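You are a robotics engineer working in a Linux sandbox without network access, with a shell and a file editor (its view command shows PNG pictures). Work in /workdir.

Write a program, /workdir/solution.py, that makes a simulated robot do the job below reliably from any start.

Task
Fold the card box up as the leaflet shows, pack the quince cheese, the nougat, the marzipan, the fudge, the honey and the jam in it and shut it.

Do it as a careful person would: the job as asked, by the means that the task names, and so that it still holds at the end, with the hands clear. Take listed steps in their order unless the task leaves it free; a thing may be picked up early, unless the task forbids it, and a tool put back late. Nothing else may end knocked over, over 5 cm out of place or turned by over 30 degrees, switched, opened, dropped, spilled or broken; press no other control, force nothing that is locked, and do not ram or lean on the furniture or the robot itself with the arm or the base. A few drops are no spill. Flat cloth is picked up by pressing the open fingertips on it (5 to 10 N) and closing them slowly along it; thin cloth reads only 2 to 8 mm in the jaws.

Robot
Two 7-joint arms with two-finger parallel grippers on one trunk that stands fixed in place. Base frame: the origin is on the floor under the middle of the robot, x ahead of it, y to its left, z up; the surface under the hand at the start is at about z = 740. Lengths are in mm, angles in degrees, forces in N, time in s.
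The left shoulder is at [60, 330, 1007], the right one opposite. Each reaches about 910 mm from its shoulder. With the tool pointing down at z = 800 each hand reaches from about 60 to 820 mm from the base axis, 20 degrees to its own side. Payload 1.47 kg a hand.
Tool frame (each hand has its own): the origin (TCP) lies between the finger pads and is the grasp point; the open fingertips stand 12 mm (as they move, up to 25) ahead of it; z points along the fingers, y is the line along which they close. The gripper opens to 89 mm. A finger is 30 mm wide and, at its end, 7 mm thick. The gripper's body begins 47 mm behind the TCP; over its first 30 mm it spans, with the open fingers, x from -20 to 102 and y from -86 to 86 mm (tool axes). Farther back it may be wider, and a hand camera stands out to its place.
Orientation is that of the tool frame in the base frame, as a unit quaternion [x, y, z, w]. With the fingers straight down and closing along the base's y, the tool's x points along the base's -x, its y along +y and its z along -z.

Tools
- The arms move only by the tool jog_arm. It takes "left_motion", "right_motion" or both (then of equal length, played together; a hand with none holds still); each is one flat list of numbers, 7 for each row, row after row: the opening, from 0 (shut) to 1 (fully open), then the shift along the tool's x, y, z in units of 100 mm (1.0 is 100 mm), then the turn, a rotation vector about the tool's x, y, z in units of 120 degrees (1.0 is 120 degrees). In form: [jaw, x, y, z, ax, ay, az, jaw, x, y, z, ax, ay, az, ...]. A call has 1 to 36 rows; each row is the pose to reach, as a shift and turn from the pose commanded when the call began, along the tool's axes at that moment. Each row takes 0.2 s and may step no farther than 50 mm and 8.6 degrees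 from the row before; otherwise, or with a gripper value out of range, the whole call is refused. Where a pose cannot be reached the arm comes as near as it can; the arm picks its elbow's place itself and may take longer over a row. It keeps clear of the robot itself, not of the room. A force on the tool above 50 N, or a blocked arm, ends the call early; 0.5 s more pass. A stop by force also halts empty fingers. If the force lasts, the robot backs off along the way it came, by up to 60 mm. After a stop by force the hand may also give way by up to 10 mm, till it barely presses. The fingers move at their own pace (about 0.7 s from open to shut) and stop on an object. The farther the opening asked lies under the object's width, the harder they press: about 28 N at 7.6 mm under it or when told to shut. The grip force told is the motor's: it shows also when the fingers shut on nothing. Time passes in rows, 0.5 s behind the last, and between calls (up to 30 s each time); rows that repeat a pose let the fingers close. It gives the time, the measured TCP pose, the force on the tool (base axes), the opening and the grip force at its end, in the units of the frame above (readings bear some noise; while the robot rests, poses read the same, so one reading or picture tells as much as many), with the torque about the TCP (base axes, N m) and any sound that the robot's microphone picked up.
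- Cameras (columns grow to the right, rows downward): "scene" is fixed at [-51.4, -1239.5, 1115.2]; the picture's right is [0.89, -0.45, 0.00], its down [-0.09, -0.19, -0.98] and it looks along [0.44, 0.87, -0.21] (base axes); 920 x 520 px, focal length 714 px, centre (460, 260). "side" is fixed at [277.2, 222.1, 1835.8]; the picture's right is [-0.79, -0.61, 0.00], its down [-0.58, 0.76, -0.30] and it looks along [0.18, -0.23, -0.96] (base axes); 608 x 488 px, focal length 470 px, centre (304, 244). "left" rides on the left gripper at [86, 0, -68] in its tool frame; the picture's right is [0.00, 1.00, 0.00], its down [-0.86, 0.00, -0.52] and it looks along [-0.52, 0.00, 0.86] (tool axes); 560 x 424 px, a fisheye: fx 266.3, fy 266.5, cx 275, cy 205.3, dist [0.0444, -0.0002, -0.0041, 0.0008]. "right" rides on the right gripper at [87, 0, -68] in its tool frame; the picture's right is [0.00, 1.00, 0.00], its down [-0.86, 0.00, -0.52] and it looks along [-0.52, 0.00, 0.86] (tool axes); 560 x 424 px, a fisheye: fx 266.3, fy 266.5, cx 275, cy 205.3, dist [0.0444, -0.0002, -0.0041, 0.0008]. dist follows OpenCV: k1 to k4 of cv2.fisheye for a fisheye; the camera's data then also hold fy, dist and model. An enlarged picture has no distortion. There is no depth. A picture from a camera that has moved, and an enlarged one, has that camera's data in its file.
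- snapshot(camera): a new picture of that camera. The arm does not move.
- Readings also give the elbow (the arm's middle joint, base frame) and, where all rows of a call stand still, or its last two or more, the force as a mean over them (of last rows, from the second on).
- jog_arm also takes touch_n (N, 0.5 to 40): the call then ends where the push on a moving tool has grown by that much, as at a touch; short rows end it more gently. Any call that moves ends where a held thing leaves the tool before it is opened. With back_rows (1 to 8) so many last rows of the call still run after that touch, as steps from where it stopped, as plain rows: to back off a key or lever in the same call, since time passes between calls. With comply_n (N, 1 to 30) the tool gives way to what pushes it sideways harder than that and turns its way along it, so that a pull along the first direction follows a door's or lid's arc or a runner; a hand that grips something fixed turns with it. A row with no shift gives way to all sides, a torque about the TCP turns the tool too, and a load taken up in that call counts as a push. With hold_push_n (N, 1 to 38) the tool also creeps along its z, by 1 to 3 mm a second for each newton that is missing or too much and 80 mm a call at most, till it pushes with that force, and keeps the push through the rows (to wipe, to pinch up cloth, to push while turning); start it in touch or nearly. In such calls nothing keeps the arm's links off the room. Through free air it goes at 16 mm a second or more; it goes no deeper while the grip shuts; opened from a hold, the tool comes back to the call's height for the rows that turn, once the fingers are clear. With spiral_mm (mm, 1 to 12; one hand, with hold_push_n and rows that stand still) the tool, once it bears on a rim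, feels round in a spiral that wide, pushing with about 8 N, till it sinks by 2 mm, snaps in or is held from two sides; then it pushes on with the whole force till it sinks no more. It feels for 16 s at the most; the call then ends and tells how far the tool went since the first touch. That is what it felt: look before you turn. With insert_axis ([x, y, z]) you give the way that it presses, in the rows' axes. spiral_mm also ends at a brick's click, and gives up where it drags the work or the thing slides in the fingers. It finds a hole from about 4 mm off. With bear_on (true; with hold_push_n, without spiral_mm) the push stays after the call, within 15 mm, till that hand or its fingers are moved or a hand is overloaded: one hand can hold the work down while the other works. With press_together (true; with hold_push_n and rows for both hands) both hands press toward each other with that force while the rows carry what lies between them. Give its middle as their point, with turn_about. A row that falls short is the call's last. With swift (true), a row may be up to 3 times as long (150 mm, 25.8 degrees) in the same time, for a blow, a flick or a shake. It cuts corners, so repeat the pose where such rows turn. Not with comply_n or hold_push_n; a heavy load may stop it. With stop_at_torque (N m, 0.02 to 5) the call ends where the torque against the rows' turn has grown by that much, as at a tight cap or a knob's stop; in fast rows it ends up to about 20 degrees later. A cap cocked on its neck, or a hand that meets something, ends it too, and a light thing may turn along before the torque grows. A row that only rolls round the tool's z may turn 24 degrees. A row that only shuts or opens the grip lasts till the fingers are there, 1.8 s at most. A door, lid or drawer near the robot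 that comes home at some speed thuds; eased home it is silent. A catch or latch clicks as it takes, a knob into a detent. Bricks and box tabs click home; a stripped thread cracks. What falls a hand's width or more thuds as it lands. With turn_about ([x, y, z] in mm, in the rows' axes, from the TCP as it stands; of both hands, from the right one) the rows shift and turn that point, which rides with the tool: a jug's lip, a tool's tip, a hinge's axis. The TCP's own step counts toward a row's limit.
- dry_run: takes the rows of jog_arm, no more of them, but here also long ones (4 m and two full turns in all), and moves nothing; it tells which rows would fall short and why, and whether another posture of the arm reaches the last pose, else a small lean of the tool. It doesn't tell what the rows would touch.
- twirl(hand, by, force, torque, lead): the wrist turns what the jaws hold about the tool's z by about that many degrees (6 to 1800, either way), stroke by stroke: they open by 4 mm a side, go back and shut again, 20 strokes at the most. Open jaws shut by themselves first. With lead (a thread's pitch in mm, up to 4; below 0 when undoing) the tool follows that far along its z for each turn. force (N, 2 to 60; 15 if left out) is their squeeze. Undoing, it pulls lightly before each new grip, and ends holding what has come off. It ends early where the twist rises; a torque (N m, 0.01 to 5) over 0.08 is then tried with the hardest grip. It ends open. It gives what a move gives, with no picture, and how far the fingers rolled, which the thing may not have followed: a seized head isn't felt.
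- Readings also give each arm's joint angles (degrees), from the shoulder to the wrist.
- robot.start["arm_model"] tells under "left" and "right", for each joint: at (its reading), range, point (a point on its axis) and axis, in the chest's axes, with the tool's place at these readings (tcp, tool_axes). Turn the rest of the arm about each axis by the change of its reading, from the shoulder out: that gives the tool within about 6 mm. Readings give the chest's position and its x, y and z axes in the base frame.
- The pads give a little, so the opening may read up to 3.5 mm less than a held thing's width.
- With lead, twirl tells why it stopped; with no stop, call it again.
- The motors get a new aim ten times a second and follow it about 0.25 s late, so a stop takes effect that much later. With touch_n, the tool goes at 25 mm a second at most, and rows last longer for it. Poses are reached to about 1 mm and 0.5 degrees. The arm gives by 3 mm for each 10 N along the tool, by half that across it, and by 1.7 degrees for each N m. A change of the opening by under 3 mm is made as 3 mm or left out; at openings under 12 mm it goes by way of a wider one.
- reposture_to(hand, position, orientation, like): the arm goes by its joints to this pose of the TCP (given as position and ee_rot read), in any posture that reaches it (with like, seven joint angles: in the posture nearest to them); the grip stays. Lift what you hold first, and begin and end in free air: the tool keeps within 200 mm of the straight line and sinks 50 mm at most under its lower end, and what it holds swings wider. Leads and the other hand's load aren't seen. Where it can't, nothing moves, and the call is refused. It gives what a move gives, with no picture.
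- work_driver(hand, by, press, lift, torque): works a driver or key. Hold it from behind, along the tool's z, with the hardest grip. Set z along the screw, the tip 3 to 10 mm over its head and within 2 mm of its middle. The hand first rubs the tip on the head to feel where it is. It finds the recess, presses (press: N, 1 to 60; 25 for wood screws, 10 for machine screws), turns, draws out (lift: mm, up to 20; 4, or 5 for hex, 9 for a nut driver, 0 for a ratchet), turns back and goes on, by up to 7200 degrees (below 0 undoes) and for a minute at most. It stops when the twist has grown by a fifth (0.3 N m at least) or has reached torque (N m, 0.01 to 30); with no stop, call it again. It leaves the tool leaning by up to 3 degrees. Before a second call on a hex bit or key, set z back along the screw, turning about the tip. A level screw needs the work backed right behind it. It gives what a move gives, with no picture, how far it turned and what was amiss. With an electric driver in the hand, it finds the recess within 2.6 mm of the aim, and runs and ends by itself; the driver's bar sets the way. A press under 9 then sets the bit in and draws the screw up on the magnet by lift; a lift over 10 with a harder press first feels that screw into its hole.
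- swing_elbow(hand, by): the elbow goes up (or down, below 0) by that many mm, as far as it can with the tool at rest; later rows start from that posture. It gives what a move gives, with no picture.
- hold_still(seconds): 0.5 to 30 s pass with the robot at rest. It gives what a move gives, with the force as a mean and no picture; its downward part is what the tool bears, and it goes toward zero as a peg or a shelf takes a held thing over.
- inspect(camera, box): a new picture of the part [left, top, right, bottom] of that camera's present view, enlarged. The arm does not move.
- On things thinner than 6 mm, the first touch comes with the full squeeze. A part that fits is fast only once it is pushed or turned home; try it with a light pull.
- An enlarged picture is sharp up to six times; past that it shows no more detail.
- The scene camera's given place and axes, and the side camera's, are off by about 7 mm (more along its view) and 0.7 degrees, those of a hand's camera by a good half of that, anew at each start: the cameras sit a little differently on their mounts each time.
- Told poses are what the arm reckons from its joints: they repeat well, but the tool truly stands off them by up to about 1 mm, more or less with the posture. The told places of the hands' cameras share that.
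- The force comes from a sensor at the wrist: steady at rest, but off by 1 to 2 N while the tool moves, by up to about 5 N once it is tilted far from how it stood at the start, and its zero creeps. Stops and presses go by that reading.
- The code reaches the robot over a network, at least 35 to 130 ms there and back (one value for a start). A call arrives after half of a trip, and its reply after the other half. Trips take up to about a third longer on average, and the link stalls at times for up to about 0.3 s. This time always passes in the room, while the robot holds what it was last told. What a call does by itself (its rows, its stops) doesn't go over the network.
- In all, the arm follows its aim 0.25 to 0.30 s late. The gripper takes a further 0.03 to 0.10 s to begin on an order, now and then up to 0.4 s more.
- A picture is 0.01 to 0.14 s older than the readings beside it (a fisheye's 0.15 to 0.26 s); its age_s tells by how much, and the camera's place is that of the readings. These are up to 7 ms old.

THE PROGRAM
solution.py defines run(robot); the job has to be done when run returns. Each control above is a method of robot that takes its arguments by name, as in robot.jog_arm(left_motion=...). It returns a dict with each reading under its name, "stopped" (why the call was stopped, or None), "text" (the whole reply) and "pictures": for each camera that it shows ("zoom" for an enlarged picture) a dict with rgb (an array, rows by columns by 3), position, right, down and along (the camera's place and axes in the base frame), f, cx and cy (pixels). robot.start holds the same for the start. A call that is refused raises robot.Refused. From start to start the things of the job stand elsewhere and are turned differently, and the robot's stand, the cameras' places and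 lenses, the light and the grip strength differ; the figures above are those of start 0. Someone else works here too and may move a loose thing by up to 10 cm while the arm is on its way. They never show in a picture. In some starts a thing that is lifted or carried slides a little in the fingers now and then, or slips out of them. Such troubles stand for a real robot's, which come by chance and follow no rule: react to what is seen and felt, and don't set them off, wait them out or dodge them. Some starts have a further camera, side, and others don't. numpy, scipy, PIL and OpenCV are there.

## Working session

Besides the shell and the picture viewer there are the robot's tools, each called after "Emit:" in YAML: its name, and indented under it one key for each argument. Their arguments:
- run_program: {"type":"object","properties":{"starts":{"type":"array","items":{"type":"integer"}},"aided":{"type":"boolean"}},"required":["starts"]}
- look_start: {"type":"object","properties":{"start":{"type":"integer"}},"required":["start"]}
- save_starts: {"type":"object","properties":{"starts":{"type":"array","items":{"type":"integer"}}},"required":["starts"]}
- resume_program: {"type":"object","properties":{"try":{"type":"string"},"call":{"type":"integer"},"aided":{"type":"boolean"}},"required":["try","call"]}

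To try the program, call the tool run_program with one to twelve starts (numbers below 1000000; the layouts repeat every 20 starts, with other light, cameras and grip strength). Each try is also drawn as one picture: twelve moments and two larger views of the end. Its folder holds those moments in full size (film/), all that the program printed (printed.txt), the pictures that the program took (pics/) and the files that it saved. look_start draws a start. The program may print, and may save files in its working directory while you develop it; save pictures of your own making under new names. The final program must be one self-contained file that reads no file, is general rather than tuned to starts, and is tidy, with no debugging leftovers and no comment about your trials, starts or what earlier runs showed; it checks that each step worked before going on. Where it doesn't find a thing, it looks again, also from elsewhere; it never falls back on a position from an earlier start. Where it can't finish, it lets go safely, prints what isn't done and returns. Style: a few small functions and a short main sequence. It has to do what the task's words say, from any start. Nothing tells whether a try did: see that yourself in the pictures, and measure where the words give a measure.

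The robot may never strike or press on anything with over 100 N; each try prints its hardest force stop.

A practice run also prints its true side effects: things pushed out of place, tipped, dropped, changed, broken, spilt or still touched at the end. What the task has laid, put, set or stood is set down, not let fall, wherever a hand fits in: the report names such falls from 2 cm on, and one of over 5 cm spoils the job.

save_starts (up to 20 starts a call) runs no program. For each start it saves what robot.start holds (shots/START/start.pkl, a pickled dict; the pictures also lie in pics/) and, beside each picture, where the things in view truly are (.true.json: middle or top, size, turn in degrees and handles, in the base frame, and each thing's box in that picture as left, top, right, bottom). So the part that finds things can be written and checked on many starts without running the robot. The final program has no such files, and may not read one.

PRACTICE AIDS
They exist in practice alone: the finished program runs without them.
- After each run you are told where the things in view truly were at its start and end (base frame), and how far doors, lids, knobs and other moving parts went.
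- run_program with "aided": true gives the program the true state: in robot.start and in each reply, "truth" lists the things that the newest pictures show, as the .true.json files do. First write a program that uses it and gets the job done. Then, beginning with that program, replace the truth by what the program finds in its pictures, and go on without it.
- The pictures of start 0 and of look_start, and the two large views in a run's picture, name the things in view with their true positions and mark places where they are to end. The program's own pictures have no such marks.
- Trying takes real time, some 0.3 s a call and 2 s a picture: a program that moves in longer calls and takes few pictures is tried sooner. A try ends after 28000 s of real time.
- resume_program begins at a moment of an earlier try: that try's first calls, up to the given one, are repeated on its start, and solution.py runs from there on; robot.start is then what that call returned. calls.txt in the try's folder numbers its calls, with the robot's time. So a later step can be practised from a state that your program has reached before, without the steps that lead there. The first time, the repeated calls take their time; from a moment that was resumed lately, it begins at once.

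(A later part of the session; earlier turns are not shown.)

```bash
cd /workdir; cat src/e_pack.py src/harness.py; cat dev/mk dev/lg
```

```text
# ---------------------------------------------------------------- moving the sweets

@dataclass
class Grasp:
    """A hand on a sweet: the sweet's frame turned to the hand's yaw, the hand's lean, and the width that it spans."""
    hand: str
    frame: Frame
    lean: float
    width: float

    def pose(self, z=9, slack=-4, frame=None):
        return (frame or self.frame).pose(Z * z, lean=(self.lean, 0), opening=min(self.width + slack, OPEN))


def distances(points, others):
    """From each point to the nearest of the others, seen from above."""
    others = np.reshape(others, (-1, 3))
    return np.linalg.norm(points[..., None, :2] - others[:, :2], axis=-1).min(axis=-1, initial=999)


def finger_room(bench, name, grasp):
    """The gap between the open fingers and the other sweets."""
    fingers = [(u, side * (grasp.width / 2 + v), 0) for u in (-15, 0, 15) for v in (7, 14, 21) for side in (1, -1)]
    others = [frame.at(footprint(SWEETS[other][0]) * part)
              for other, frame in bench.sweets.items() if other != name for part in (1, 0.7)]
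    return distances(grasp.frame.at(fingers), np.vstack(others)).min()


def awkwardness(bench, name, grasp):
    pose = grasp.pose()
    wrist = np.linalg.norm((pose.p - 250 * pose.axes[:, 2])[:2] - shoulder(grasp.hand))
    body = pose.p + np.array([(95, 0, -60), (0, 65, -50), (0, -65, -50), (-50, 0, -110)]) @ pose.axes.T
    near_leaflet = np.clip(10 - bench.room_at(body), 0, 50) * (body[:, 0] > bench.far - 20)
    turn = wrist_angle(grasp.hand, pose)
    return (20 * max(0, 10 - finger_room(bench, name, grasp)) + 3 * max(0, wrist - 660, 235 - wrist) + near_leaflet.sum()
            + abs(grasp.lean) + 30 * (grasp.width > SWEETS[name][0][1]) + abs(turn + 110) / 10 + 999 * (abs(turn) > 160))


def best_grasp(bench, name):
    sweet, size = bench.sweets[name], SWEETS[name][0]
    hand = 'left' if sweet.origin[1] > 0 else 'right'
    grasps = [Grasp(hand, replace(sweet, yaw=sweet.yaw + turn), lean, size[turn % 180 == 0])
              for turn in range(0, 360, 15 if size == TIN else 90) for lean in (0, -20, 20)]
    return min(grasps, key=lambda grasp: awkwardness(bench, name, grasp))


def sight(bench, name):
    """Hovers over the sweet, looking again and from elsewhere till it is seen right below the hand."""
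    for misses in range(5):
        grasp = best_grasp(bench, name)
        for z in (110, 260):
            bench.arms.travel(grasp.hand, grasp.pose(z))
            seen = name in bench.note_sweets([bench.picture(grasp.hand)], name)
            if seen:
                break
        else:
            bench.note_sweets(bench.tour(15 * misses))
        if seen and z == 110 and np.linalg.norm(bench.sweets[name].origin - grasp.frame.origin) < 20:
            return best_grasp(bench, name)
    raise Failed(f'the {name} was not found')


def pick(bench, name):
    arms, grasp = bench.arms, sight(bench, name)
    hand = grasp.hand
    arms.go({hand: arms.swing(hand, grasp.pose(90, 16)) + [grasp.pose(32, 16)]})
    if arms.go({hand: grasp.pose(9, 16)}, touch=4):
        raise Failed(f'the fingers landed on something beside the {name}')
    arms.go({hand: [grasp.pose()] * 4})
    if not arms.holds(hand) or abs(arms.measured(hand).opening - grasp.width) > 5:
        raise Failed(f'the {name} was not gripped squarely')
    carry(bench, name, grasp, [grasp.pose(40)])
    return grasp


def carry(bench, name, grasp, way):
    """Carries the sweet, and keeps note of where it would be if it slipped."""
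    arms = bench.arms
    try:
        arms.go({grasp.hand: way}, 150, carrying=True)
    finally:
        bench.sweets[name] = bench.place(*arms.measured(grasp.hand).p[:2], grasp.frame.yaw)
    if not arms.holds(grasp.hand):
        raise Failed(f'the {name} slipped out')


def set_down(bench, name, grasp, spot):
    """Lowers the sweet till it stands, and lets go; tells whether it came down as far as it should."""
    arms, hand = bench.arms, grasp.hand
    carry(bench, name, grasp, [grasp.pose(36, frame=spot)])
    arms.go({hand: grasp.pose(5, frame=spot)}, touch=3)
    if arms.measured(hand).p[2] > grasp.pose(20, frame=spot).p[2]:
        return False
    arms.go({hand: [replace(arms.sent[hand], opening=grasp.width + 6)] * 3 + [grasp.pose(90, 6, spot)]})
    bench.sweets[name] = replace(spot, yaw=spot.yaw + 90 * (grasp.width > SWEETS[name][0][1]))
    return True


def swept_card(bench):
    """Points of the card on its way to where it is folded."""
    goal = bench.packing_place if bench.locked else bench.folding_place
    return np.vstack([face[::3] for frame in [bench.box, *way_to(bench.box, goal)] for face in card_faces(frame)[::2]])


def side_room(points):
    """How far these points are outside the strip that the hands and the card need."""
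    return np.maximum(points[..., 1] - 410, -280 - points[..., 1])


def park(bench, name, grasp):
    """Sets the held sweet down on free table, well to the side."""
    spots = bench.map[::2, ::2].reshape(-1, 3)
    spots = spots[(SIDE[grasp.hand] * spots[:, 1] > 200) & (bench.room_at(spots) > 30)]
    reach = np.linalg.norm(spots[:, :2] - shoulder(grasp.hand), axis=1)
    margins = [2 * (bench.room_at(spots) - 55), side_room(spots) - 20, reach - 260, 2 * (600 - reach),
               3 * (distances(spots, swept_card(bench)) - 60),
               3 * (distances(spots, [frame.origin for other, frame in bench.sweets.items() if other != name]) - 100)]
    x, y, _ = spots[np.argmax(np.minimum(margins, 0).sum(axis=0) - distances(spots, grasp.frame.origin) / 20)]
    spot = bench.place(x, y, SIDE[grasp.hand] * 90)
    height = max(40, grasp.frame.local(bench.arms.aim[grasp.hand].p)[2] - finger_reach(grasp.width))
    carry(bench, name, grasp, bench.arms.swing(grasp.hand, grasp.pose(height, frame=spot)))
    if not set_down(bench, name, grasp, spot):
        raise Failed(f'there was no room for the {name}')


def put_in(bench, name, grasp):
    """Carries the held sweet in over the side wall, in front of the lid, and sets it in its place."""
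    u, v, heading = SWEETS[name][2]
    box, side = bench.box, SIDE[grasp.hand]
    yaw = box.yaw + heading + 180 * (heading == 0 and side > 0)
    gate, entry, spot = (Frame(box.at((u, v, CARD)), yaw) for u, v in ((-side * 190, -30), (-side * 60, -30), (u, v)))
    carry(bench, name, grasp, bench.arms.swing(grasp.hand, grasp.pose(40, frame=gate))
          + [grasp.pose(72, frame=frame) for frame in (gate, entry, spot)])
    down = set_down(bench, name, grasp, spot)
    bench.arms.go({grasp.hand: [replace(grasp.pose(z, frame=frame), opening=bench.arms.sent[grasp.hand].opening)
                                for z, frame in ((90, spot), (90, entry), (90, gate))]})
    if not down:
        park(bench, name, grasp)


def in_the_way(bench):
    card = swept_card(bench)
    return [name for name, sweet in bench.sweets.items()
            if side_room(sweet.origin) < 0 or distances(sweet.origin, card) < 50
            or finger_room(bench, name, best_grasp(bench, name)) < 8]


def move_sweet(bench, name, packing):
    """One try at moving a sweet aside or into the box; a sweet that is awkward to hold goes aside first."""
    try:
        bench.rest('left' if best_grasp(bench, name).hand == 'right' else 'right')
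        grasp = pick(bench, name)
        plain = grasp.lean == 0 and grasp.width == SWEETS[name][0][1]
        (put_in if packing and plain else park)(bench, name, grasp)
    except Failed as failure:
        print('Interrupted:', failure)
        bench.withdraw()


def make_room(bench):
    for _ in range(16):
        names = in_the_way(bench)
        if not names:
            return
        move_sweet(bench, min(names, key=lambda name: awkwardness(bench, name, best_grasp(bench, name))), False)
    raise Failed('the sweets could not be moved aside')


def is_packed(bench, name):
    u, v, _ = bench.box.local(bench.sweets[name].origin)
    return np.hypot(u - SWEETS[name][2][0], v - SWEETS[name][2][1]) < 10


def pack(bench):
    for _ in range(20):
        missing = [name for name in SWEETS if not is_packed(bench, name)]
        if not missing:
            return
        move_sweet(bench, missing[0], True)
        bench.look()
    raise Failed('still not packed: ' + ', '.join(missing))


# ---------------------------------------------------------------- shutting the lid

# By the lid's slope: the hand's tilt, its heading back from sideways, its roll, and its opening.
CRADLES = np.array([(44, 55, 20, 12, 55), (70, 50, 20, 18, 42), (90, 45, 20, 25, 36), (110, 45, 20, 32, 34),
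                    (135, 40, 20, 48, 37), (160, 38, 15, 62, 42), (180, 30, 0, 90, 50)], float)


def finger_surface(opening, side):
    return np.array([(x, side * (opening / 2 + outer * min(13.5, 7 + back * 0.55)), finger_reach(opening) - back)
                     for x in (-15, 0, 15) for outer in (0, 1) for back in range(50)])


def cradle(box, back, lid, along, aside=96, gap=0, wider=0):
    """Both hands astride the lid's edges, `along` mm from its crease: one finger on the lid, one on the wing."""
    slope = back + lid
    tilt, heading, roll, opening = (np.interp(slope, CRADLES[:, 0], column) for column in CRADLES.T[1:])
    opening += wider
    z = -arc(vec(*cos_sin(heading), 0), 90 - tilt)
    y = turned(-z * roll) @ np.cross(z, Z) / cos_sin(tilt)[1]
    axes, lid_axes = np.column_stack([np.cross(y, z), y, z]), turned(U * slope)
    on_lid, on_wing = (finger_surface(opening, side) @ axes.T @ lid_axes for side in (1, -1))
    offset = (vec(98 + 0.8 * wider, along, 0) - on_wing[on_wing[:, 0].argmin()]) * (1, 1, 0)
    height = -CARD / 2 - gap - on_lid[on_lid[:, 0] + offset[0] < 103.5, 2].max()
    p = vec(0, 91.5, CARD / 2) + 51 * arc(V, back) + lid_axes @ (offset + (aside - 98, 0, height))
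    mirror = np.diag([-1.0, 1, 1])
    return {'right': Pose(box.at(p), box.axes @ axes * (-1, -1, 1), opening),
            'left': Pose(box.at(mirror @ p), box.axes @ mirror @ axes * (-1, 1, 1), opening)}


def shut_lid(arms, box):
    """Swings the lid over with the wings squeezed in, and lets them and the flap slide down inside the walls."""
    def go(speed, *stages, **options):
        poses = [cradle(box, *stage, **options) for stage in stages]
        arms.go({hand: [pose[hand] for pose in poses] for hand in SIDE}, speed)

    back, lid = box.folds['back'], box.folds['lid']
    for hand, side in SIDE.items():
        arms.travel(hand, box.pose((-side * 240, 100, 170), 90 + side * 250, (-side * 25, 0)))
    go(200, (back, lid, 105, 160, 8))
    go(80, (back, lid, 105, 120, 6), (back, lid, 105, 112, 2))
    go(80, *[(angle, lid + more, *rest) for angle, more, *rest in
             ((50, 2, 125, 112), (62, 4, 142, 108), (62, 4, 142), (75, 7, 134)) if angle > back])
    go(80, (87, lid + 11, 126), *[stage for stage in ((88, 26, 119), (88, 36, 113), (88, 48, 110), (88, 60, 110), (88, 72, 110))
                                  if stage[1] > lid + 11])
    go(30, *[(88, 72, 110)] * 3, wider=25)
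    go(40, (88, 80, 110), (90, 90, 110), wider=25)
    arms.go({hand: arms.aim[hand].shifted(10 * (Z - SIDE[hand] * box.axes @ U)) for hand in SIDE})


def shut(bench):
    bench.attempt(shut_lid, lambda box: box.folds['back'] + box.folds['lid'] > 170,
                  {'back': 90, 'lid': 90, ('wing', 1): 90, ('wing', -1): 90}, tries=1)


# ---------------------------------------------------------------- the job

def prepare(bench):
    bench.survey()
    feel_table(bench)
    make_room(bench)
    bench.look()
    slide(bench, slide_blank, bench.folding_place)


def run(robot):
    bench = Bench(robot)
    steps = [(prepare, 'making room'), (fold_tray, 'folding the tray'), (fold_lid, 'folding the lid'),
             (pack, 'packing the sweets'), (shut, 'shutting the box')]
    for number, (step, _) in enumerate(steps):
        try:
            step(bench)
        except Failed as failure:
            print(f'Stopped, because {failure}. Not done:', ', '.join(name for _, name in steps[number:]))
            bench.withdraw()
            return
    print('The box is folded, packed and shut.')

# ---- dev harness
import sys, json, pickle, traceback
np.set_printoptions(precision=1, suppress=True, linewidth=220)
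LOG=open('log.txt','w'); FULL=open('full.txt','w'); TRUTH={}; NOW={}; N=[0]; SHOTS=[]
def log(*a): print(*a,file=LOG,flush=True)
def fm(v,d=0): return '('+','.join(f'{x:.{d}f}' for x in v)+')'
SHORT={'left side':'Ls','right side':'Rs','left front ear':'Lfe','right front ear':'Rfe','left back ear':'Lbe','right back ear':'Rbe','front wall':'fw','wall top':'wt','inner wall':'iw','back wall':'bw','lid':'lid','lid flap':'flap','left lid wing':'Lw','right lid wing':'Rw'}
def note(r):
    if r.get('truth'):
        NOW.clear(); NOW.update({t['name']:t for t in r['truth']}); TRUTH.update(NOW)
class Spy:
    def __init__(s,robot):
        s.r=robot; s.Refused=robot.Refused; s.start=dict(robot.start); s.start.setdefault('arm_model',MODEL); note(s.start)
    def __getattr__(s,name):
        def f(**k):
            N[0]+=1
            try: r=getattr(s.r,name)(**k)
            except s.Refused as e: log('REFUSED',name,str(e)[:200]); raise
            note(r); print(f'#{N[0]}',name,r['text'],file=FULL,flush=True)
            if name=='snapshot': SHOTS.append((N[0],where(),k['camera'],r['pictures'][k['camera']],dict(TRUTH),*[(b.box.origin,b.box.yaw,dict(b.box.folds),b.cameras[k['camera']].mount,b.cameras[k['camera']].table_tint) for b in BENCH if k['camera'] in SIDE]))
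            return r
        return f
def where():
    st=[f for f in traceback.extract_stack() if f.name not in ('where','f','go','travel','wait','wrapped','state','snapshot','run','_run','<module>','rise','bend','picture') and f.filename==where.__code__.co_filename]
    return f'{st[-1].name}:{st[-1].lineno}' if st else '?'
LAST={}
def state(A,tag=''):
    b=TRUTH.get('card box',{}); r=A.reading; a=[]
    for n,t in sorted(NOW.items()):
        if 'now' in t and abs(t['now']-LAST.get(n,0))>1.5: a.append(f"{SHORT.get(n[9:],n)}={t['now']:.0f}"); LAST[n]=t['now']
    e=''
    for h in SIDE:
        d=A.measured(h).p-A.aim[h].p; F=A.force(h); D=np.linalg.norm(A.measured(h).p-A.sent[h].p); q=r[h+'_joint angles']
        lim=[f'j{i+1}={q[i]:.0f}' for i,(lo,hi) in enumerate(A.model[h]['range']) if min(q[i]-lo,hi-q[i])<6]
        e+=f' {h[0].upper()}:'+(f'e{fm(d)}' if np.linalg.norm(d)>1.5 else '')+(f'F{fm(F)}' if np.linalg.norm(F)>1.5 else '')+f"w{r[h+'_gripper_width']:.0f}"+(f' D{D:.0f}' if D>24 else '')+''.join(' '+x for x in lim)
    snd=[l for l in r['text'].split('\n') if 'heard' in l or 'out of reach' in l]
    log(f"#{N[0]} t{r['time_s']:.0f} {where()}{tag} | {fm(b.get('centre',[0])[:2])}y{b.get('yaw',0):.0f}{' TILT%d'%b['tilt'] if b.get('tilt') else ''} {' '.join(a)} |{e}",(r['stopped'] or '')[:70],*[x[:170] for x in snd])
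def spy_on(name):
    old=getattr(Arms,name)
    def wrapped(self,*a,**k):
        try: return old(self,*a,**k)
        finally:
            if not(name=='wait' and a[0]<=.5): state(self,{'go':'','travel':' T','wait':' W'}[name])
    setattr(Arms,name,wrapped)
for _n in ('go','travel','wait'): spy_on(_n)
def zoom(A,name,P,w=400,cam='scene'):
    R=A.robot; sc=R.start.get('pictures',{}).get(cam) or R.snapshot(camera=cam)['pictures'][cam]
    d=np.array(P)-sc['position']; c=np.array([sc['cx'],sc['cy']])+sc['f']*np.array([d@sc['right'],d@sc['down']])/(d@sc['along']); h=w*sc['f']/np.linalg.norm(d)/2
    H,W=sc['rgb'].shape[:2]; a=W/H
    r=R.inspect(camera=cam,box=[max(0,c[0]-h),max(0,c[1]-h/a),min(W,c[0]+h),min(H,c[1]+h/a)])
    cv2.imwrite(f'z_{N[0]:03d}_{name}.png',r['pictures']['zoom']['rgb'][:,:,::-1])
def true_box(folds={}):
    b=TRUTH['card box']; return Frame(vec(*b['centre'][:2],740),b['yaw'],dict(folds))
LONG={v:k for k,v in SHORT.items()}
KEY={'front':'fw','rim':'wt','inner':'iw','back':'bw','lid':'lid','flap':'flap',('side',1):'Rs',('side',-1):'Ls',('wing',1):'Rw',('wing',-1):'Lw',('ear',1,-1):'Rfe',('ear',-1,-1):'Lfe',('ear',1,1):'Rbe',('ear',-1,1):'Lbe'}
BENCH=[]
def boxline(b):
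    t=TRUTH.get('card box'); s=f'box{fm(b.box.origin,1)}y{b.box.yaw:.1f}'
    if t: s+=f" err{fm(b.box.local(vec(*t['centre']))[:2],1)}"
    for k,a in b.box.folds.items():
        if k not in b.locked:
            s+=f' {KEY[k]}={a:.0f}'; t=NOW.get('card box '+LONG[KEY[k]])
            if t: s+=f"/{t['now']:.0f}"
    return s
def after(cls,name,f):
    old=getattr(cls,name) if cls else globals()[name]
    def wrapped(*a,**k):
        r=old(*a,**k); f(r,*a); return r
    setattr(cls,name,wrapped) if cls else globals().__setitem__(name,wrapped)
SHARE=[0]
after(Bench,'__init__',lambda r,b,*a: BENCH.append(b))
after(None,'fit_card',lambda r,*a: SHARE.__setitem__(0,r[1]))
after(Bench,'look',lambda r,b,*a: log('LOOK',f'#{N[0]} {SHARE[0]:.2f}',boxline(b)))
after(Bench,'survey',lambda r,b: log('SURVEY',f'{SHARE[0]:.2f}',boxline(b),b.near,b.far,*[fm(c.mount,1) for c in b.cameras.values()]))
def sweetline(r,b,*a):
    s=''
    for n in r:
        f=b.sweets[n]; t=TRUTH.get(n); s+=f' {n[:3]}{fm(f.origin[:2])}y{f.yaw:.0f}'
        if t: s+='e'+fm((vec(*t['centre'])-f.origin)[:2])+('' if SWEETS[n][0]==TIN else f"{(t['yaw']+90*(SWEETS[n][0]==BAR)-f.yaw+90)%180-90:+.0f}")
    log('SWEETS',f'#{N[0]}',s)
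after(Bench,'note_sweets',sweetline)
_print=print
def print(*a,**k):
    _print(*a,**k)
    if not k:
        log('PRINT',*a)
        if BENCH: zoom(BENCH[0].arms,'print',BENCH[0].box.at((0,30,40)),700)
_run=globals().get('run')
def run(robot):
    try: (globals().get('experiment') or _run)(Spy(robot))
    except Exception: log('EXC',traceback.format_exc()[-900:])
    finally: pickle.dump([s for s in SHOTS if s[2] in SIDE],open('shots.pkl','wb'))
#!/bin/bash
# mk [exp|dev|final]
cd /workdir; case ${1:-dev} in exp) cat src/[a-e]_*.py src/model.py src/harness.py src/exp.py;; dev) cat src/[a-e]_*.py src/model.py src/harness.py;; final) cat src/[a-e]_*.py;; esac > solution.py; python3 -m py_compile solution.py
#!/bin/bash
# lg RUN [from-regex] : compact log
cd /workdir; f=$(ls -d runs/$1* | head -1)/log.txt
sed -n "/${2:-.}/,\$p" $f | grep -v -E '^#[0-9]+ t[0-9]+ (rest|tour|pin_down|approach|sight|pick|carry|set_down|feel_table|put_in):[0-9]+( T)? \|[^|=T]*\| L:(F\([-0-9,]*\))?w[0-9]+( D[0-9]+)? R:(F\([-0-9,]*\))?w[0-9]+( D[0-9]+)? *(stopped in row . \([a-z]* hand\): the force on the tool changed.*)?$' | sed -E 's/ t[0-9]+ / /; s/-0([,)])/0\1/g; s/stopped in row//' | cut -c1-${3:-150}
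```

```bash
cd /workdir; dev/mk dev
```

```text
(no output)
```

Emit:
run_program:
  starts: [11,0]
  aided: true

```text
start 11: the program ran to its end; ended at 399 s after 225 calls; force stops 1, the hardest at 50 N; side effects: none; picture: runs/060_start11/film.png
truly, at the start (base frame, mm): card box middle [422.0, 18.0, 741.0], turned -1.0 degrees; quince cheese middle [314.0, 449.0, 750.0], turned 50.0 degrees; card box inside top [422.0, 19.0, 743.0], turned -1.0 degrees; nougat middle [455.0, 439.0, 749.0], turned 58.0 degrees; marzipan middle [617.0, 451.0, 749.0], turned -80.0 degrees; fudge middle [296.0, -303.0, 750.0], turned 82.0 degrees; honey middle [452.0, -295.0, 751.0], turned 9.0 degrees; jam middle [675.0, -236.0, 751.0], turned -145.0 degrees; card box inner wall middle [419.0, -157.0, 741.0], turned to -0.0 degrees (shut 90.0, open 0.0); card box wall top middle [420.0, -129.0, 741.0], turned to -0.0 degrees (shut 90.0, open 0.0); card box front wall middle [420.0, -100.0, 741.0], turned to -0.0 degrees (shut 90.0, open 0.0); card box lid middle [426.0, 247.0, 741.0], turned to 0.0 degrees (shut 90.0, open 0.0); card box back wall middle [424.0, 135.0, 741.0], turned to -0.0 degrees (shut 90.0, open 0.0); card box right front ear middle [552.0, -102.0, 741.0], turned to -0.0 degrees (shut 90.0, open 0.0); card box left lid wing middle [304.0, 252.0, 741.0], turned to 0.0 degrees (shut 90.0, open 0.0); card box right lid wing middle [548.0, 248.0, 741.0], turned to 0.0 degrees (shut 90.0, open 0.0)
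truly, at the end (base frame, mm): card box middle [457.0, -244.0, 760.0], turned -92.0 degrees; quince cheese middle [314.0, 449.0, 750.0], turned 50.0 degrees; card box inside top [459.0, -244.0, 761.0], turned -92.0 degrees; nougat middle [455.0, 439.0, 749.0], turned 58.0 degrees; marzipan middle [617.0, 451.0, 749.0], turned -80.0 degrees; fudge middle [296.0, -303.0, 750.0], turned 82.0 degrees; honey middle [452.0, -295.0, 751.0], turned 9.0 degrees; jam middle [656.0, -303.0, 751.0], turned -174.0 degrees; card box inner wall middle [360.0, -235.0, 811.0], turned to 48.1 degrees (shut 90.0, open 0.0); card box wall top middle [334.0, -235.0, 801.0], turned to 65.6 degrees (shut 90.0, open 0.0); card box right front ear middle [364.0, -317.0, 797.0], turned to 83.8 degrees (shut 90.0, open 0.0); card box right side middle [454.0, -348.0, 799.0], turned to 86.0 degrees (shut 90.0, open 0.0); card box front wall middle [349.0, -239.0, 779.0], turned to 49.4 degrees (shut 90.0, open 0.0); card box left front ear middle [368.0, -159.0, 777.0], turned to 83.7 degrees (shut 90.0, open 0.0); card box left side middle [460.0, -133.0, 772.0], turned to 85.9 degrees (shut 90.0, open 0.0); card box right back ear middle [570.0, -357.0, 799.0], turned to -11.8 degrees (shut 90.0, open 0.0)
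truly, parts that move: card box inner wall turns from 90 (shut) to 0 (open) degrees: -0 at the start, -0 to 94.6 on the way, 48.1 at the end; card box wall top turns from 90 (shut) to 0 (open) degrees: -0 at the start, -0 to 115.7 on the way, 65.6 at the end; card box front wall turns from 90 (shut) to 0 (open) degrees: -0 at the start, -0 to 88.9 on the way, 49.4 at the end; card box lid turns from 90 (shut) to 0 (open) degrees: 0 at the start, 0 to 0 on the way, -0 at the end; card box back wall turns from 90 (shut) to 0 (open) degrees: -0 at the start, -1.4 to 3.6 on the way, -0.2 at the end; card box right front ear turns from 90 (shut) to 0 (open) degrees: -0 at the start, -27.1 to 145.7 on the way, 83.8 at the end; card box left lid wing turns from 90 (shut) to 0 (open) degrees: 0 at the start, 0 to 0 on the way, 0 at the end; card box right lid wing turns from 90 (shut) to 0 (open) degrees: 0 at the start, 0 to 0 on the way, 0 at the end
Interrupted: stopped in row 22 (left hand): the force on the tool passed its limit at 50 N (the readings are from after the stop); the commanded pose is now the measured one
Stopped, because the box was not found. Not done: folding the tray, folding the lid, packing the sweets, shutting the box

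start 0: the program ran to its end; ended at 460 s after 243 calls; force stops 1, the hardest at 50 N; side effects: none; picture: runs/060_start0/film.png
truly, at the start (base frame, mm): card box middle [566.0, -108.0, 741.0], turned 28.0 degrees; quince cheese middle [508.0, 303.0, 750.0], turned 110.0 degrees; card box inside top [565.0, -107.0, 743.0], turned 28.0 degrees; nougat middle [649.0, 401.0, 749.0], turned -86.0 degrees; marzipan middle [670.0, 274.0, 749.0], turned -132.0 degrees; fudge middle [447.0, -475.0, 750.0], turned 77.0 degrees; honey middle [633.0, -383.0, 751.0], turned 114.0 degrees; jam middle [489.0, -375.0, 751.0], turned 64.0 degrees; card box lid middle [458.0, 94.0, 741.0], turned to -0.0 degrees (shut 90.0, open 0.0); card box lid flap middle [407.0, 189.0, 741.0], turned to 0.0 degrees (shut 90.0, open 0.0); card box left lid wing middle [349.0, 40.0, 741.0], turned to 0.0 degrees (shut 90.0, open 0.0); card box back wall middle [511.0, -5.0, 741.0], turned to -0.0 degrees (shut 90.0, open 0.0); card box right lid wing middle [564.0, 155.0, 741.0], turned to 0.0 degrees (shut 90.0, open 0.0); card box left back ear middle [394.0, -67.0, 741.0], turned to 0.0 degrees (shut 90.0, open 0.0); card box right back ear middle [627.0, 57.0, 741.0], turned to 0.0 degrees (shut 90.0, open 0.0); card box left side middle [449.0, -170.0, 741.0], turned to 0.0 degrees (shut 90.0, open 0.0)
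truly, at the end (base frame, mm): card box middle [492.0, -1.0, 742.0], turned 3.0 degrees; quince cheese middle [512.0, 432.0, 750.0], turned 90.0 degrees; card box inside top [492.0, 1.0, 743.0], turned 3.0 degrees; nougat middle [512.0, 539.0, 749.0], turned -180.0 degrees; marzipan middle [608.0, 492.0, 749.0], turned 180.0 degrees; fudge middle [447.0, -475.0, 750.0], turned 77.0 degrees; honey middle [633.0, -383.0, 751.0], turned 114.0 degrees; jam middle [489.0, -375.0, 751.0], turned 64.0 degrees; card box inner wall middle [500.0, -162.0, 767.0], turned to 0.3 degrees (shut 90.0, open 0.0); card box lid middle [480.0, 228.0, 741.0], turned to 0.0 degrees (shut 90.0, open 0.0); card box lid flap middle [474.0, 336.0, 742.0], turned to 0.0 degrees (shut 90.0, open 0.0); card box wall top middle [499.0, -145.0, 744.0], turned to 53.5 degrees (shut 90.0, open 0.0); card box right lid wing middle [601.0, 238.0, 742.0], turned to 0.1 degrees (shut 90.0, open 0.0); card box left front ear middle [417.0, -97.0, 769.0], turned to 81.0 degrees (shut 90.0, open 0.0); card box right back ear middle [600.0, 121.0, 767.0], turned to -13.0 degrees (shut 90.0, open 0.0); card box front wall middle [498.0, -118.0, 742.0], turned to -0.1 degrees (shut 90.0, open 0.0)
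truly, parts that move: card box lid turns from 90 (shut) to 0 (open) degrees: -0 at the start, -0 to -0 on the way, 0 at the end; card box lid flap turns from 90 (shut) to 0 (open) degrees: 0 at the start, 0 to 0 on the way, 0 at the end; card box left lid wing turns from 90 (shut) to 0 (open) degrees: 0 at the start, 0 to 0 on the way, 0 at the end; card box back wall turns from 90 (shut) to 0 (open) degrees: -0 at the start, -0 to -0 on the way, 0 at the end; card box right lid wing turns from 90 (shut) to 0 (open) degrees: 0 at the start, 0 to 0.1 on the way, 0.1 at the end; card box left back ear turns from 90 (shut) to 0 (open) degrees: 0 at the start, -24.9 to 0 on the way, -10.4 at the end; card box right back ear turns from 90 (shut) to 0 (open) degrees: 0 at the start, -27.9 to 0 on the way, -13 at the end; card box left side turns from 90 (shut) to 0 (open) degrees: 0 at the start, 0 to 145.3 on the way, 85.6 at the end
Interrupted: stopped in row 3 (right hand): the force on the tool passed its limit at 50 N (the readings are from after the stop); the commanded pose is now the measured one
Stopped, because it did not work in 1 tries. Not done: folding the tray, folding the lid, packing the sweets, shutting the box
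```

```bash
cd /workdir; dev/lg 060_start11 'fold_inner_wall' 220; echo; dev/lg 060_start0 'fold_inner_wall' 220
```

```text
#164 fold_inner_wall:832 | (421,19)y-1 iw=12 wt=115 | L:F(-3,2,33)w0 R:F(2,-2,2)w87 
#165 fold_inner_wall:833 W | (421,19)y-1  | L:F(-2,2,32)w0 R:F(2,-2,2)w87 
#166 fold_inner_wall:834 | (421,19)y-1 iw=3 wt=66 | L:F(-2,-2,30)w0 R:w86 
LOOK #175 0.90 box(421.8,19.9,740.2)y-0.8 err(-1.8,0.0) Rs=87 Ls=87 Rfe=87 Lfe=96 wt=73/66
#177 pin_down:714 | (420,20)y-1  | L:w0 R:e(0,1,-1)w0 
#178 pin_down:715 | (420,20)y-1  | L:e(0,1,-2)F(-1,0,14)w0 R:w0 
#183 lift:763 | (421,20)y-1 iw=5 wt=87 | L:F(-1,8,33)w0 R:e(0,5,0)F(2,-11,1)w88 
#184 lift:771 | (421,20)y-1 fw=65 iw=3 Lfe=85 Rfe=85 wt=70 | L:F(-1,3,34)w0 R:F(1,-5,4)w88 
#185 roll_front:848 | (421,20)y-1 fw=86 Lfe=92 Rfe=92 wt=64 | L:F(-3,2,35)w0 R:e(0,2,2)F(-1,-2,1)w69 
#186 roll_front:853 | (421,20)y-1  | L:F(-2,0,35)w0 R:F(1,-2,1)w54 
#187 roll_front:853 | (421,20)y-1 iw=6 wt=68 | L:F(-2,1,36)w0 R:F(2,-2,1)w49 
#188 roll_front:853 | (421,20)y-1 fw=84 Lfe=89 Rfe=89 wt=82 | L:F(-1,0,34)w0 R:e(-1,0,-1)F(1,-1,2)w44 
#190 roll_front:853 | (420,20)y-1 iw=8 wt=95 | L:F(-3,2,38)w0 R:e(-1,0,-1)F(1,0,3)w37 
#191 roll_front:853 | (420,20)y-1 fw=86 iw=31 wt=90 | L:F(-3,2,38)w0 R:e(-1,1,3)F(-4,-3,13)w30 
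#192 roll_front:853 | (421,20)y-1 fw=89 iw=57 wt=98 | L:F(-2,1,38)w0 R:e(1,1,4)F(-2,-2,11)w19 
#193 press_tabs:861 | (420,20)y-1 iw=95 wt=76 | L:F(-2,1,4)w0 R:w30  22 (left hand): the force on the tool passed its limit 
PRINT Interrupted:  22 (left hand): the force on the tool passed its limit at 50 N (the readings are from after the stop); the commanded pose is now the measured one
#195 rest:565 | (420,13)y-1 iw=72 Ls=90 Rs=90 wt=81 | L:e(0,-1,-2)w0 R:F(1,1,1)w30 
#197 rest:565 | (419,4)y-1 TILT16 iw=65 | L:w0 R:w31 
#198 rest:566 T | (481,-212)y-97 TILT46 bw=4 fw=86 iw=60 wt=76 | L:w0 R:F(-2,0,0)w30 
#199 rest:568 | (496,-217)y-94 TILT41 bw=-1 fw=89 iw=78 wt=86 | L:w0 R:w17 
#204 rest:565 | (496,-217)y-93 TILT41  | L:w0 R:w17 
#205 rest:566 T | (496,-217)y-93 TILT41  | L:w0 R:w17 
#206 rest:565 | (457,-244)y-92 TILT7 fw=49 iw=48 Lfe=84 Ls=86 Rfe=84 Rs=86 wt=66 | L:w0 R:w31 
#207 rest:566 T | (457,-244)y-92 TILT7  | L:w0 R:w31 
#208 rest:568 | (457,-244)y-92 TILT7  | L:w0 R:w0 
#213 rest:565 | (457,-244)y-92 TILT7  | L:w0 R:w0 
#214 rest:566 T | (457,-244)y-92 TILT7  | L:w0 R:w0 
#215 rest:565 | (457,-244)y-92 TILT7  | L:w0 R:w0 
#216 rest:566 T | (457,-244)y-92 TILT7  | L:w0 R:e(-1,-2,-1)w0 
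PRINT Stopped, because the box was not found. Not done: folding the tray, folding the lid, packing the sweets, shutting the box
#222 rest:565 | (457,-244)y-92 TILT7  | L:w0 R:w0 
#223 rest:566 T | (457,-244)y-92 TILT7  | L:w0 R:w0 
#224 rest:565 | (457,-244)y-92 TILT7  | L:w0 R:w0 
#225 rest:566 T | (457,-244)y-92 TILT7  | L:w0 R:w0 

#214 fold_inner_wall:832 | (492,1)y3 iw=11 wt=116 | L:F(-2,2,33)w0 R:e(-1,3,0)F(-1,-2,3)w86 
#215 fold_inner_wall:833 W | (492,1)y3  | L:F(-1,2,33)w0 R:e(-1,3,0)F(-1,-2,3)w86 
#216 fold_inner_wall:834 | (492,1)y3 iw=3 wt=66 | L:F(0,0,32)w0 R:w86 
LOOK #225 0.77 box(491.8,-1.1,740.3)y2.8 err(0.3,3.1) Rs=87 Ls=83 Rfe=87 Lfe=97/81 wt=74/66
#228 pin_down:715 | (492,2)y3  | L:e(-1,0,-2)F(0,0,14)w0 R:w0 
#232 approach:758 | (492,2)y3 iw=0 wt=54 | L:F(-1,1,3)w0 R:w12  3 (right hand): the force on the tool passed its limit 
PRINT Interrupted:  3 (right hand): the force on the tool passed its limit at 50 N (the readings are from after the stop); the commanded pose is now the measured one
#234 rest:565 | (492,2)y3  | L:e(0,0,-2)w0 R:w12 
LOOK #242 0.77 box(492.1,-3.3,740.3)y2.9 err(0.0,2.3) Rs=87 Ls=83 Rfe=82 Lfe=94/81 wt=-0/54 fw=8/-0 iw=46/0
PRINT Stopped, because it did not work in 1 tries. Not done: folding the tray, folding the lid, packing the sweets, shutting the box
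```

View /workdir/runs/060_start11/film.png

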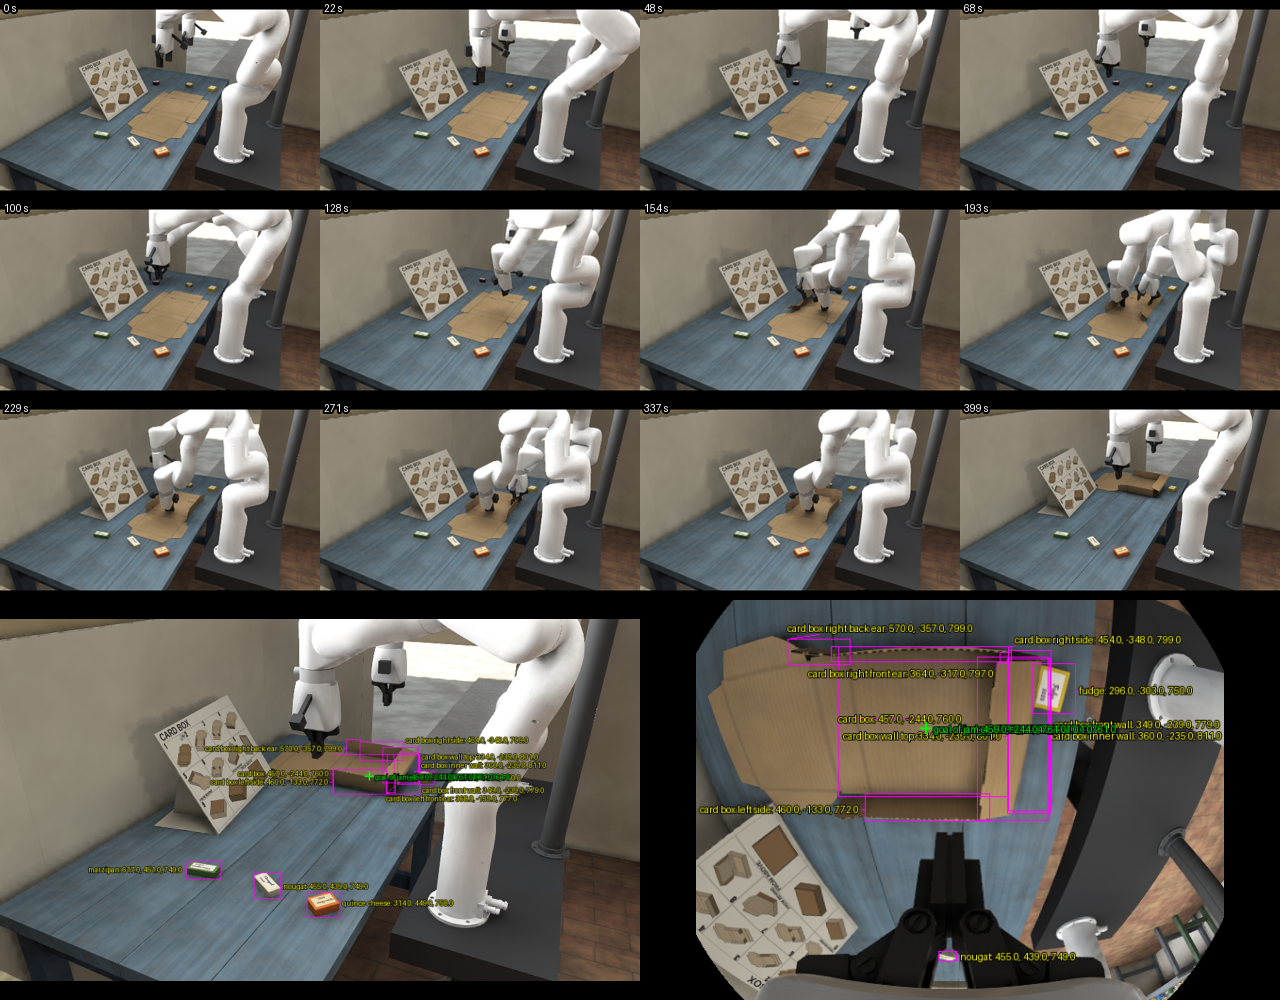

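```bash
cd /workdir; nproc; ls runs | tr '\n' ' '; echo; grep -n "def " dev/steps.py; sed -n '/def front/,/^def [a-z]*(/p' dev/steps.py | head -80
```

```text
2
002_start10 003_start17 004_start10 005_start10 006_start10 007_start10 008_start10 009_start10 010_start10 011_start10 012_start10 013_start10 014_start10 015_start10 016_start11 017_start11 018_start11 019_start11 020_start11 021_start11 022_start11 023_start11 024_start11 025_start11 026_start11 027_start11 028_start11 029_start11 030_start11 031_start11 032_start11 033_start11 034_start11 035_start11 036_start11 037_start11 038_start11 039_start11 040_start11 041_start11 042_start11 043_start11 044_start11 045_start11 046_start11 047_start11 048_start11 049_start11 050_start11 051_start11 052_start11 053_start11 054_start11 055_start11 056_start11 057_start11 058_start1 058_start18 058_start2 058_start9 059_start0 059_start11 060_start0 060_start11 
2:def V(*a): return np.array(a,float)
3:def rise(A,h,z=130):
5:def park(A,B,h,yaw=0,w=0):
8:def hold(A,B,h,at,lean,f=30,yaw=0):
14:def edge_lift(A,B,h,g,keep,hinge,out,L,yaw,N,W=60,lift=4,top=75,start=100,fade=(1,.75,.5,.25),lag=(0,2,6)):
26:def fold_side(A,s):
31:    def P(th,r,le,f=6):
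39:def fold_ear(A,B,h,s,e,end=148):
41:    def Q(th,r,z=7):
52:def front(A,B,keep):
56:    def P(th,r,le,f=5):
66:def roll(A,B):
69:    def S(a,aB,zB,le,push=(3,0)): return PA(a,zB-(aB-a)*np.tan(np.radians(le)),(aB-a)/cs(le)[0],le,push)
83:def fold_flap(A,B,keep,hinge,out,L,yaw,N,end,wait,W=60,le=25):
86:    def P(th,le,f=5,r=L-11):
93:def clamp(A,B,f=15):
98:def unclamp(A,B):
101:def overbend(A,B,h,hinge,out,L,yaw,th0,end,wait):
102:    def P(th,f=3,z=0):
109:def E(a): return V(0,*cs(a))
110:def raise_lid(A,B):
112:    def G(th,w,up=16,pull=0): return B.pose(H+224*E(th)+up*E(th+97),180,(0,-th-7),w,push=pull*E(th)+pull*.4*E(th+90))
116:    def T(p,le=45): return B.pose(p,180,(0,le),86,V(0,1,0))
124:def turn_box(A,B,to):
129:def pack(A,B,name):
143:def reear(A,B,h,s,e,end,wait):
149:def close_lid(A,B):
151:    def G(be,la,u,up=0):
154:    def go(way,**k): A.go(**{h:[g[h] for g in way] for h in HANDS},**k)
163:def finger(w,side):
166:def vee(B,be,la,uB=98,gap=0,wider=0,dB=110):
175:def close_lid(A,B):
176:    def go(way,**k): A.go(**{h:[g[h] for g in way] for h in HANDS},**k)
def front(A,B,keep):
    out=V(0,-1,0); hinge=V(0,-91.5,0); knee=V(0,-143.5,0); W=86
    edge_lift(A,B,'right','left',keep,knee,out,53.5,0,20,W=W,fade=(1,.45,.2,0),lag=(0,1,4))
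    B=true_frame(A)
    def P(th,r,le,f=5):
        c,sn=cs(th); n=Z*c-out*sn
        return B.pose(knee+Z*1.5+r*(out*c+Z*sn)-1.5*n,0,out*le,W,out,f*n)
    A.go(right=[P(90,38,8)],left=keep(out*3),speed=60,tag='knee90')
    A.go(right=[P(110,38,14),P(128,40,20)],speed=60,tag='over')
    A.wait(4)
    A.go(right=[P(100,40,12,3),P(65,45,8,0)],left=keep(0),speed=80,tag='back')
    edge_lift(A,B,'right','left',keep,hinge,out,55,0,18,W=W,start=30,top=62)
    B=true_frame(A)
    roll(A,B)
def roll(A,B):
```

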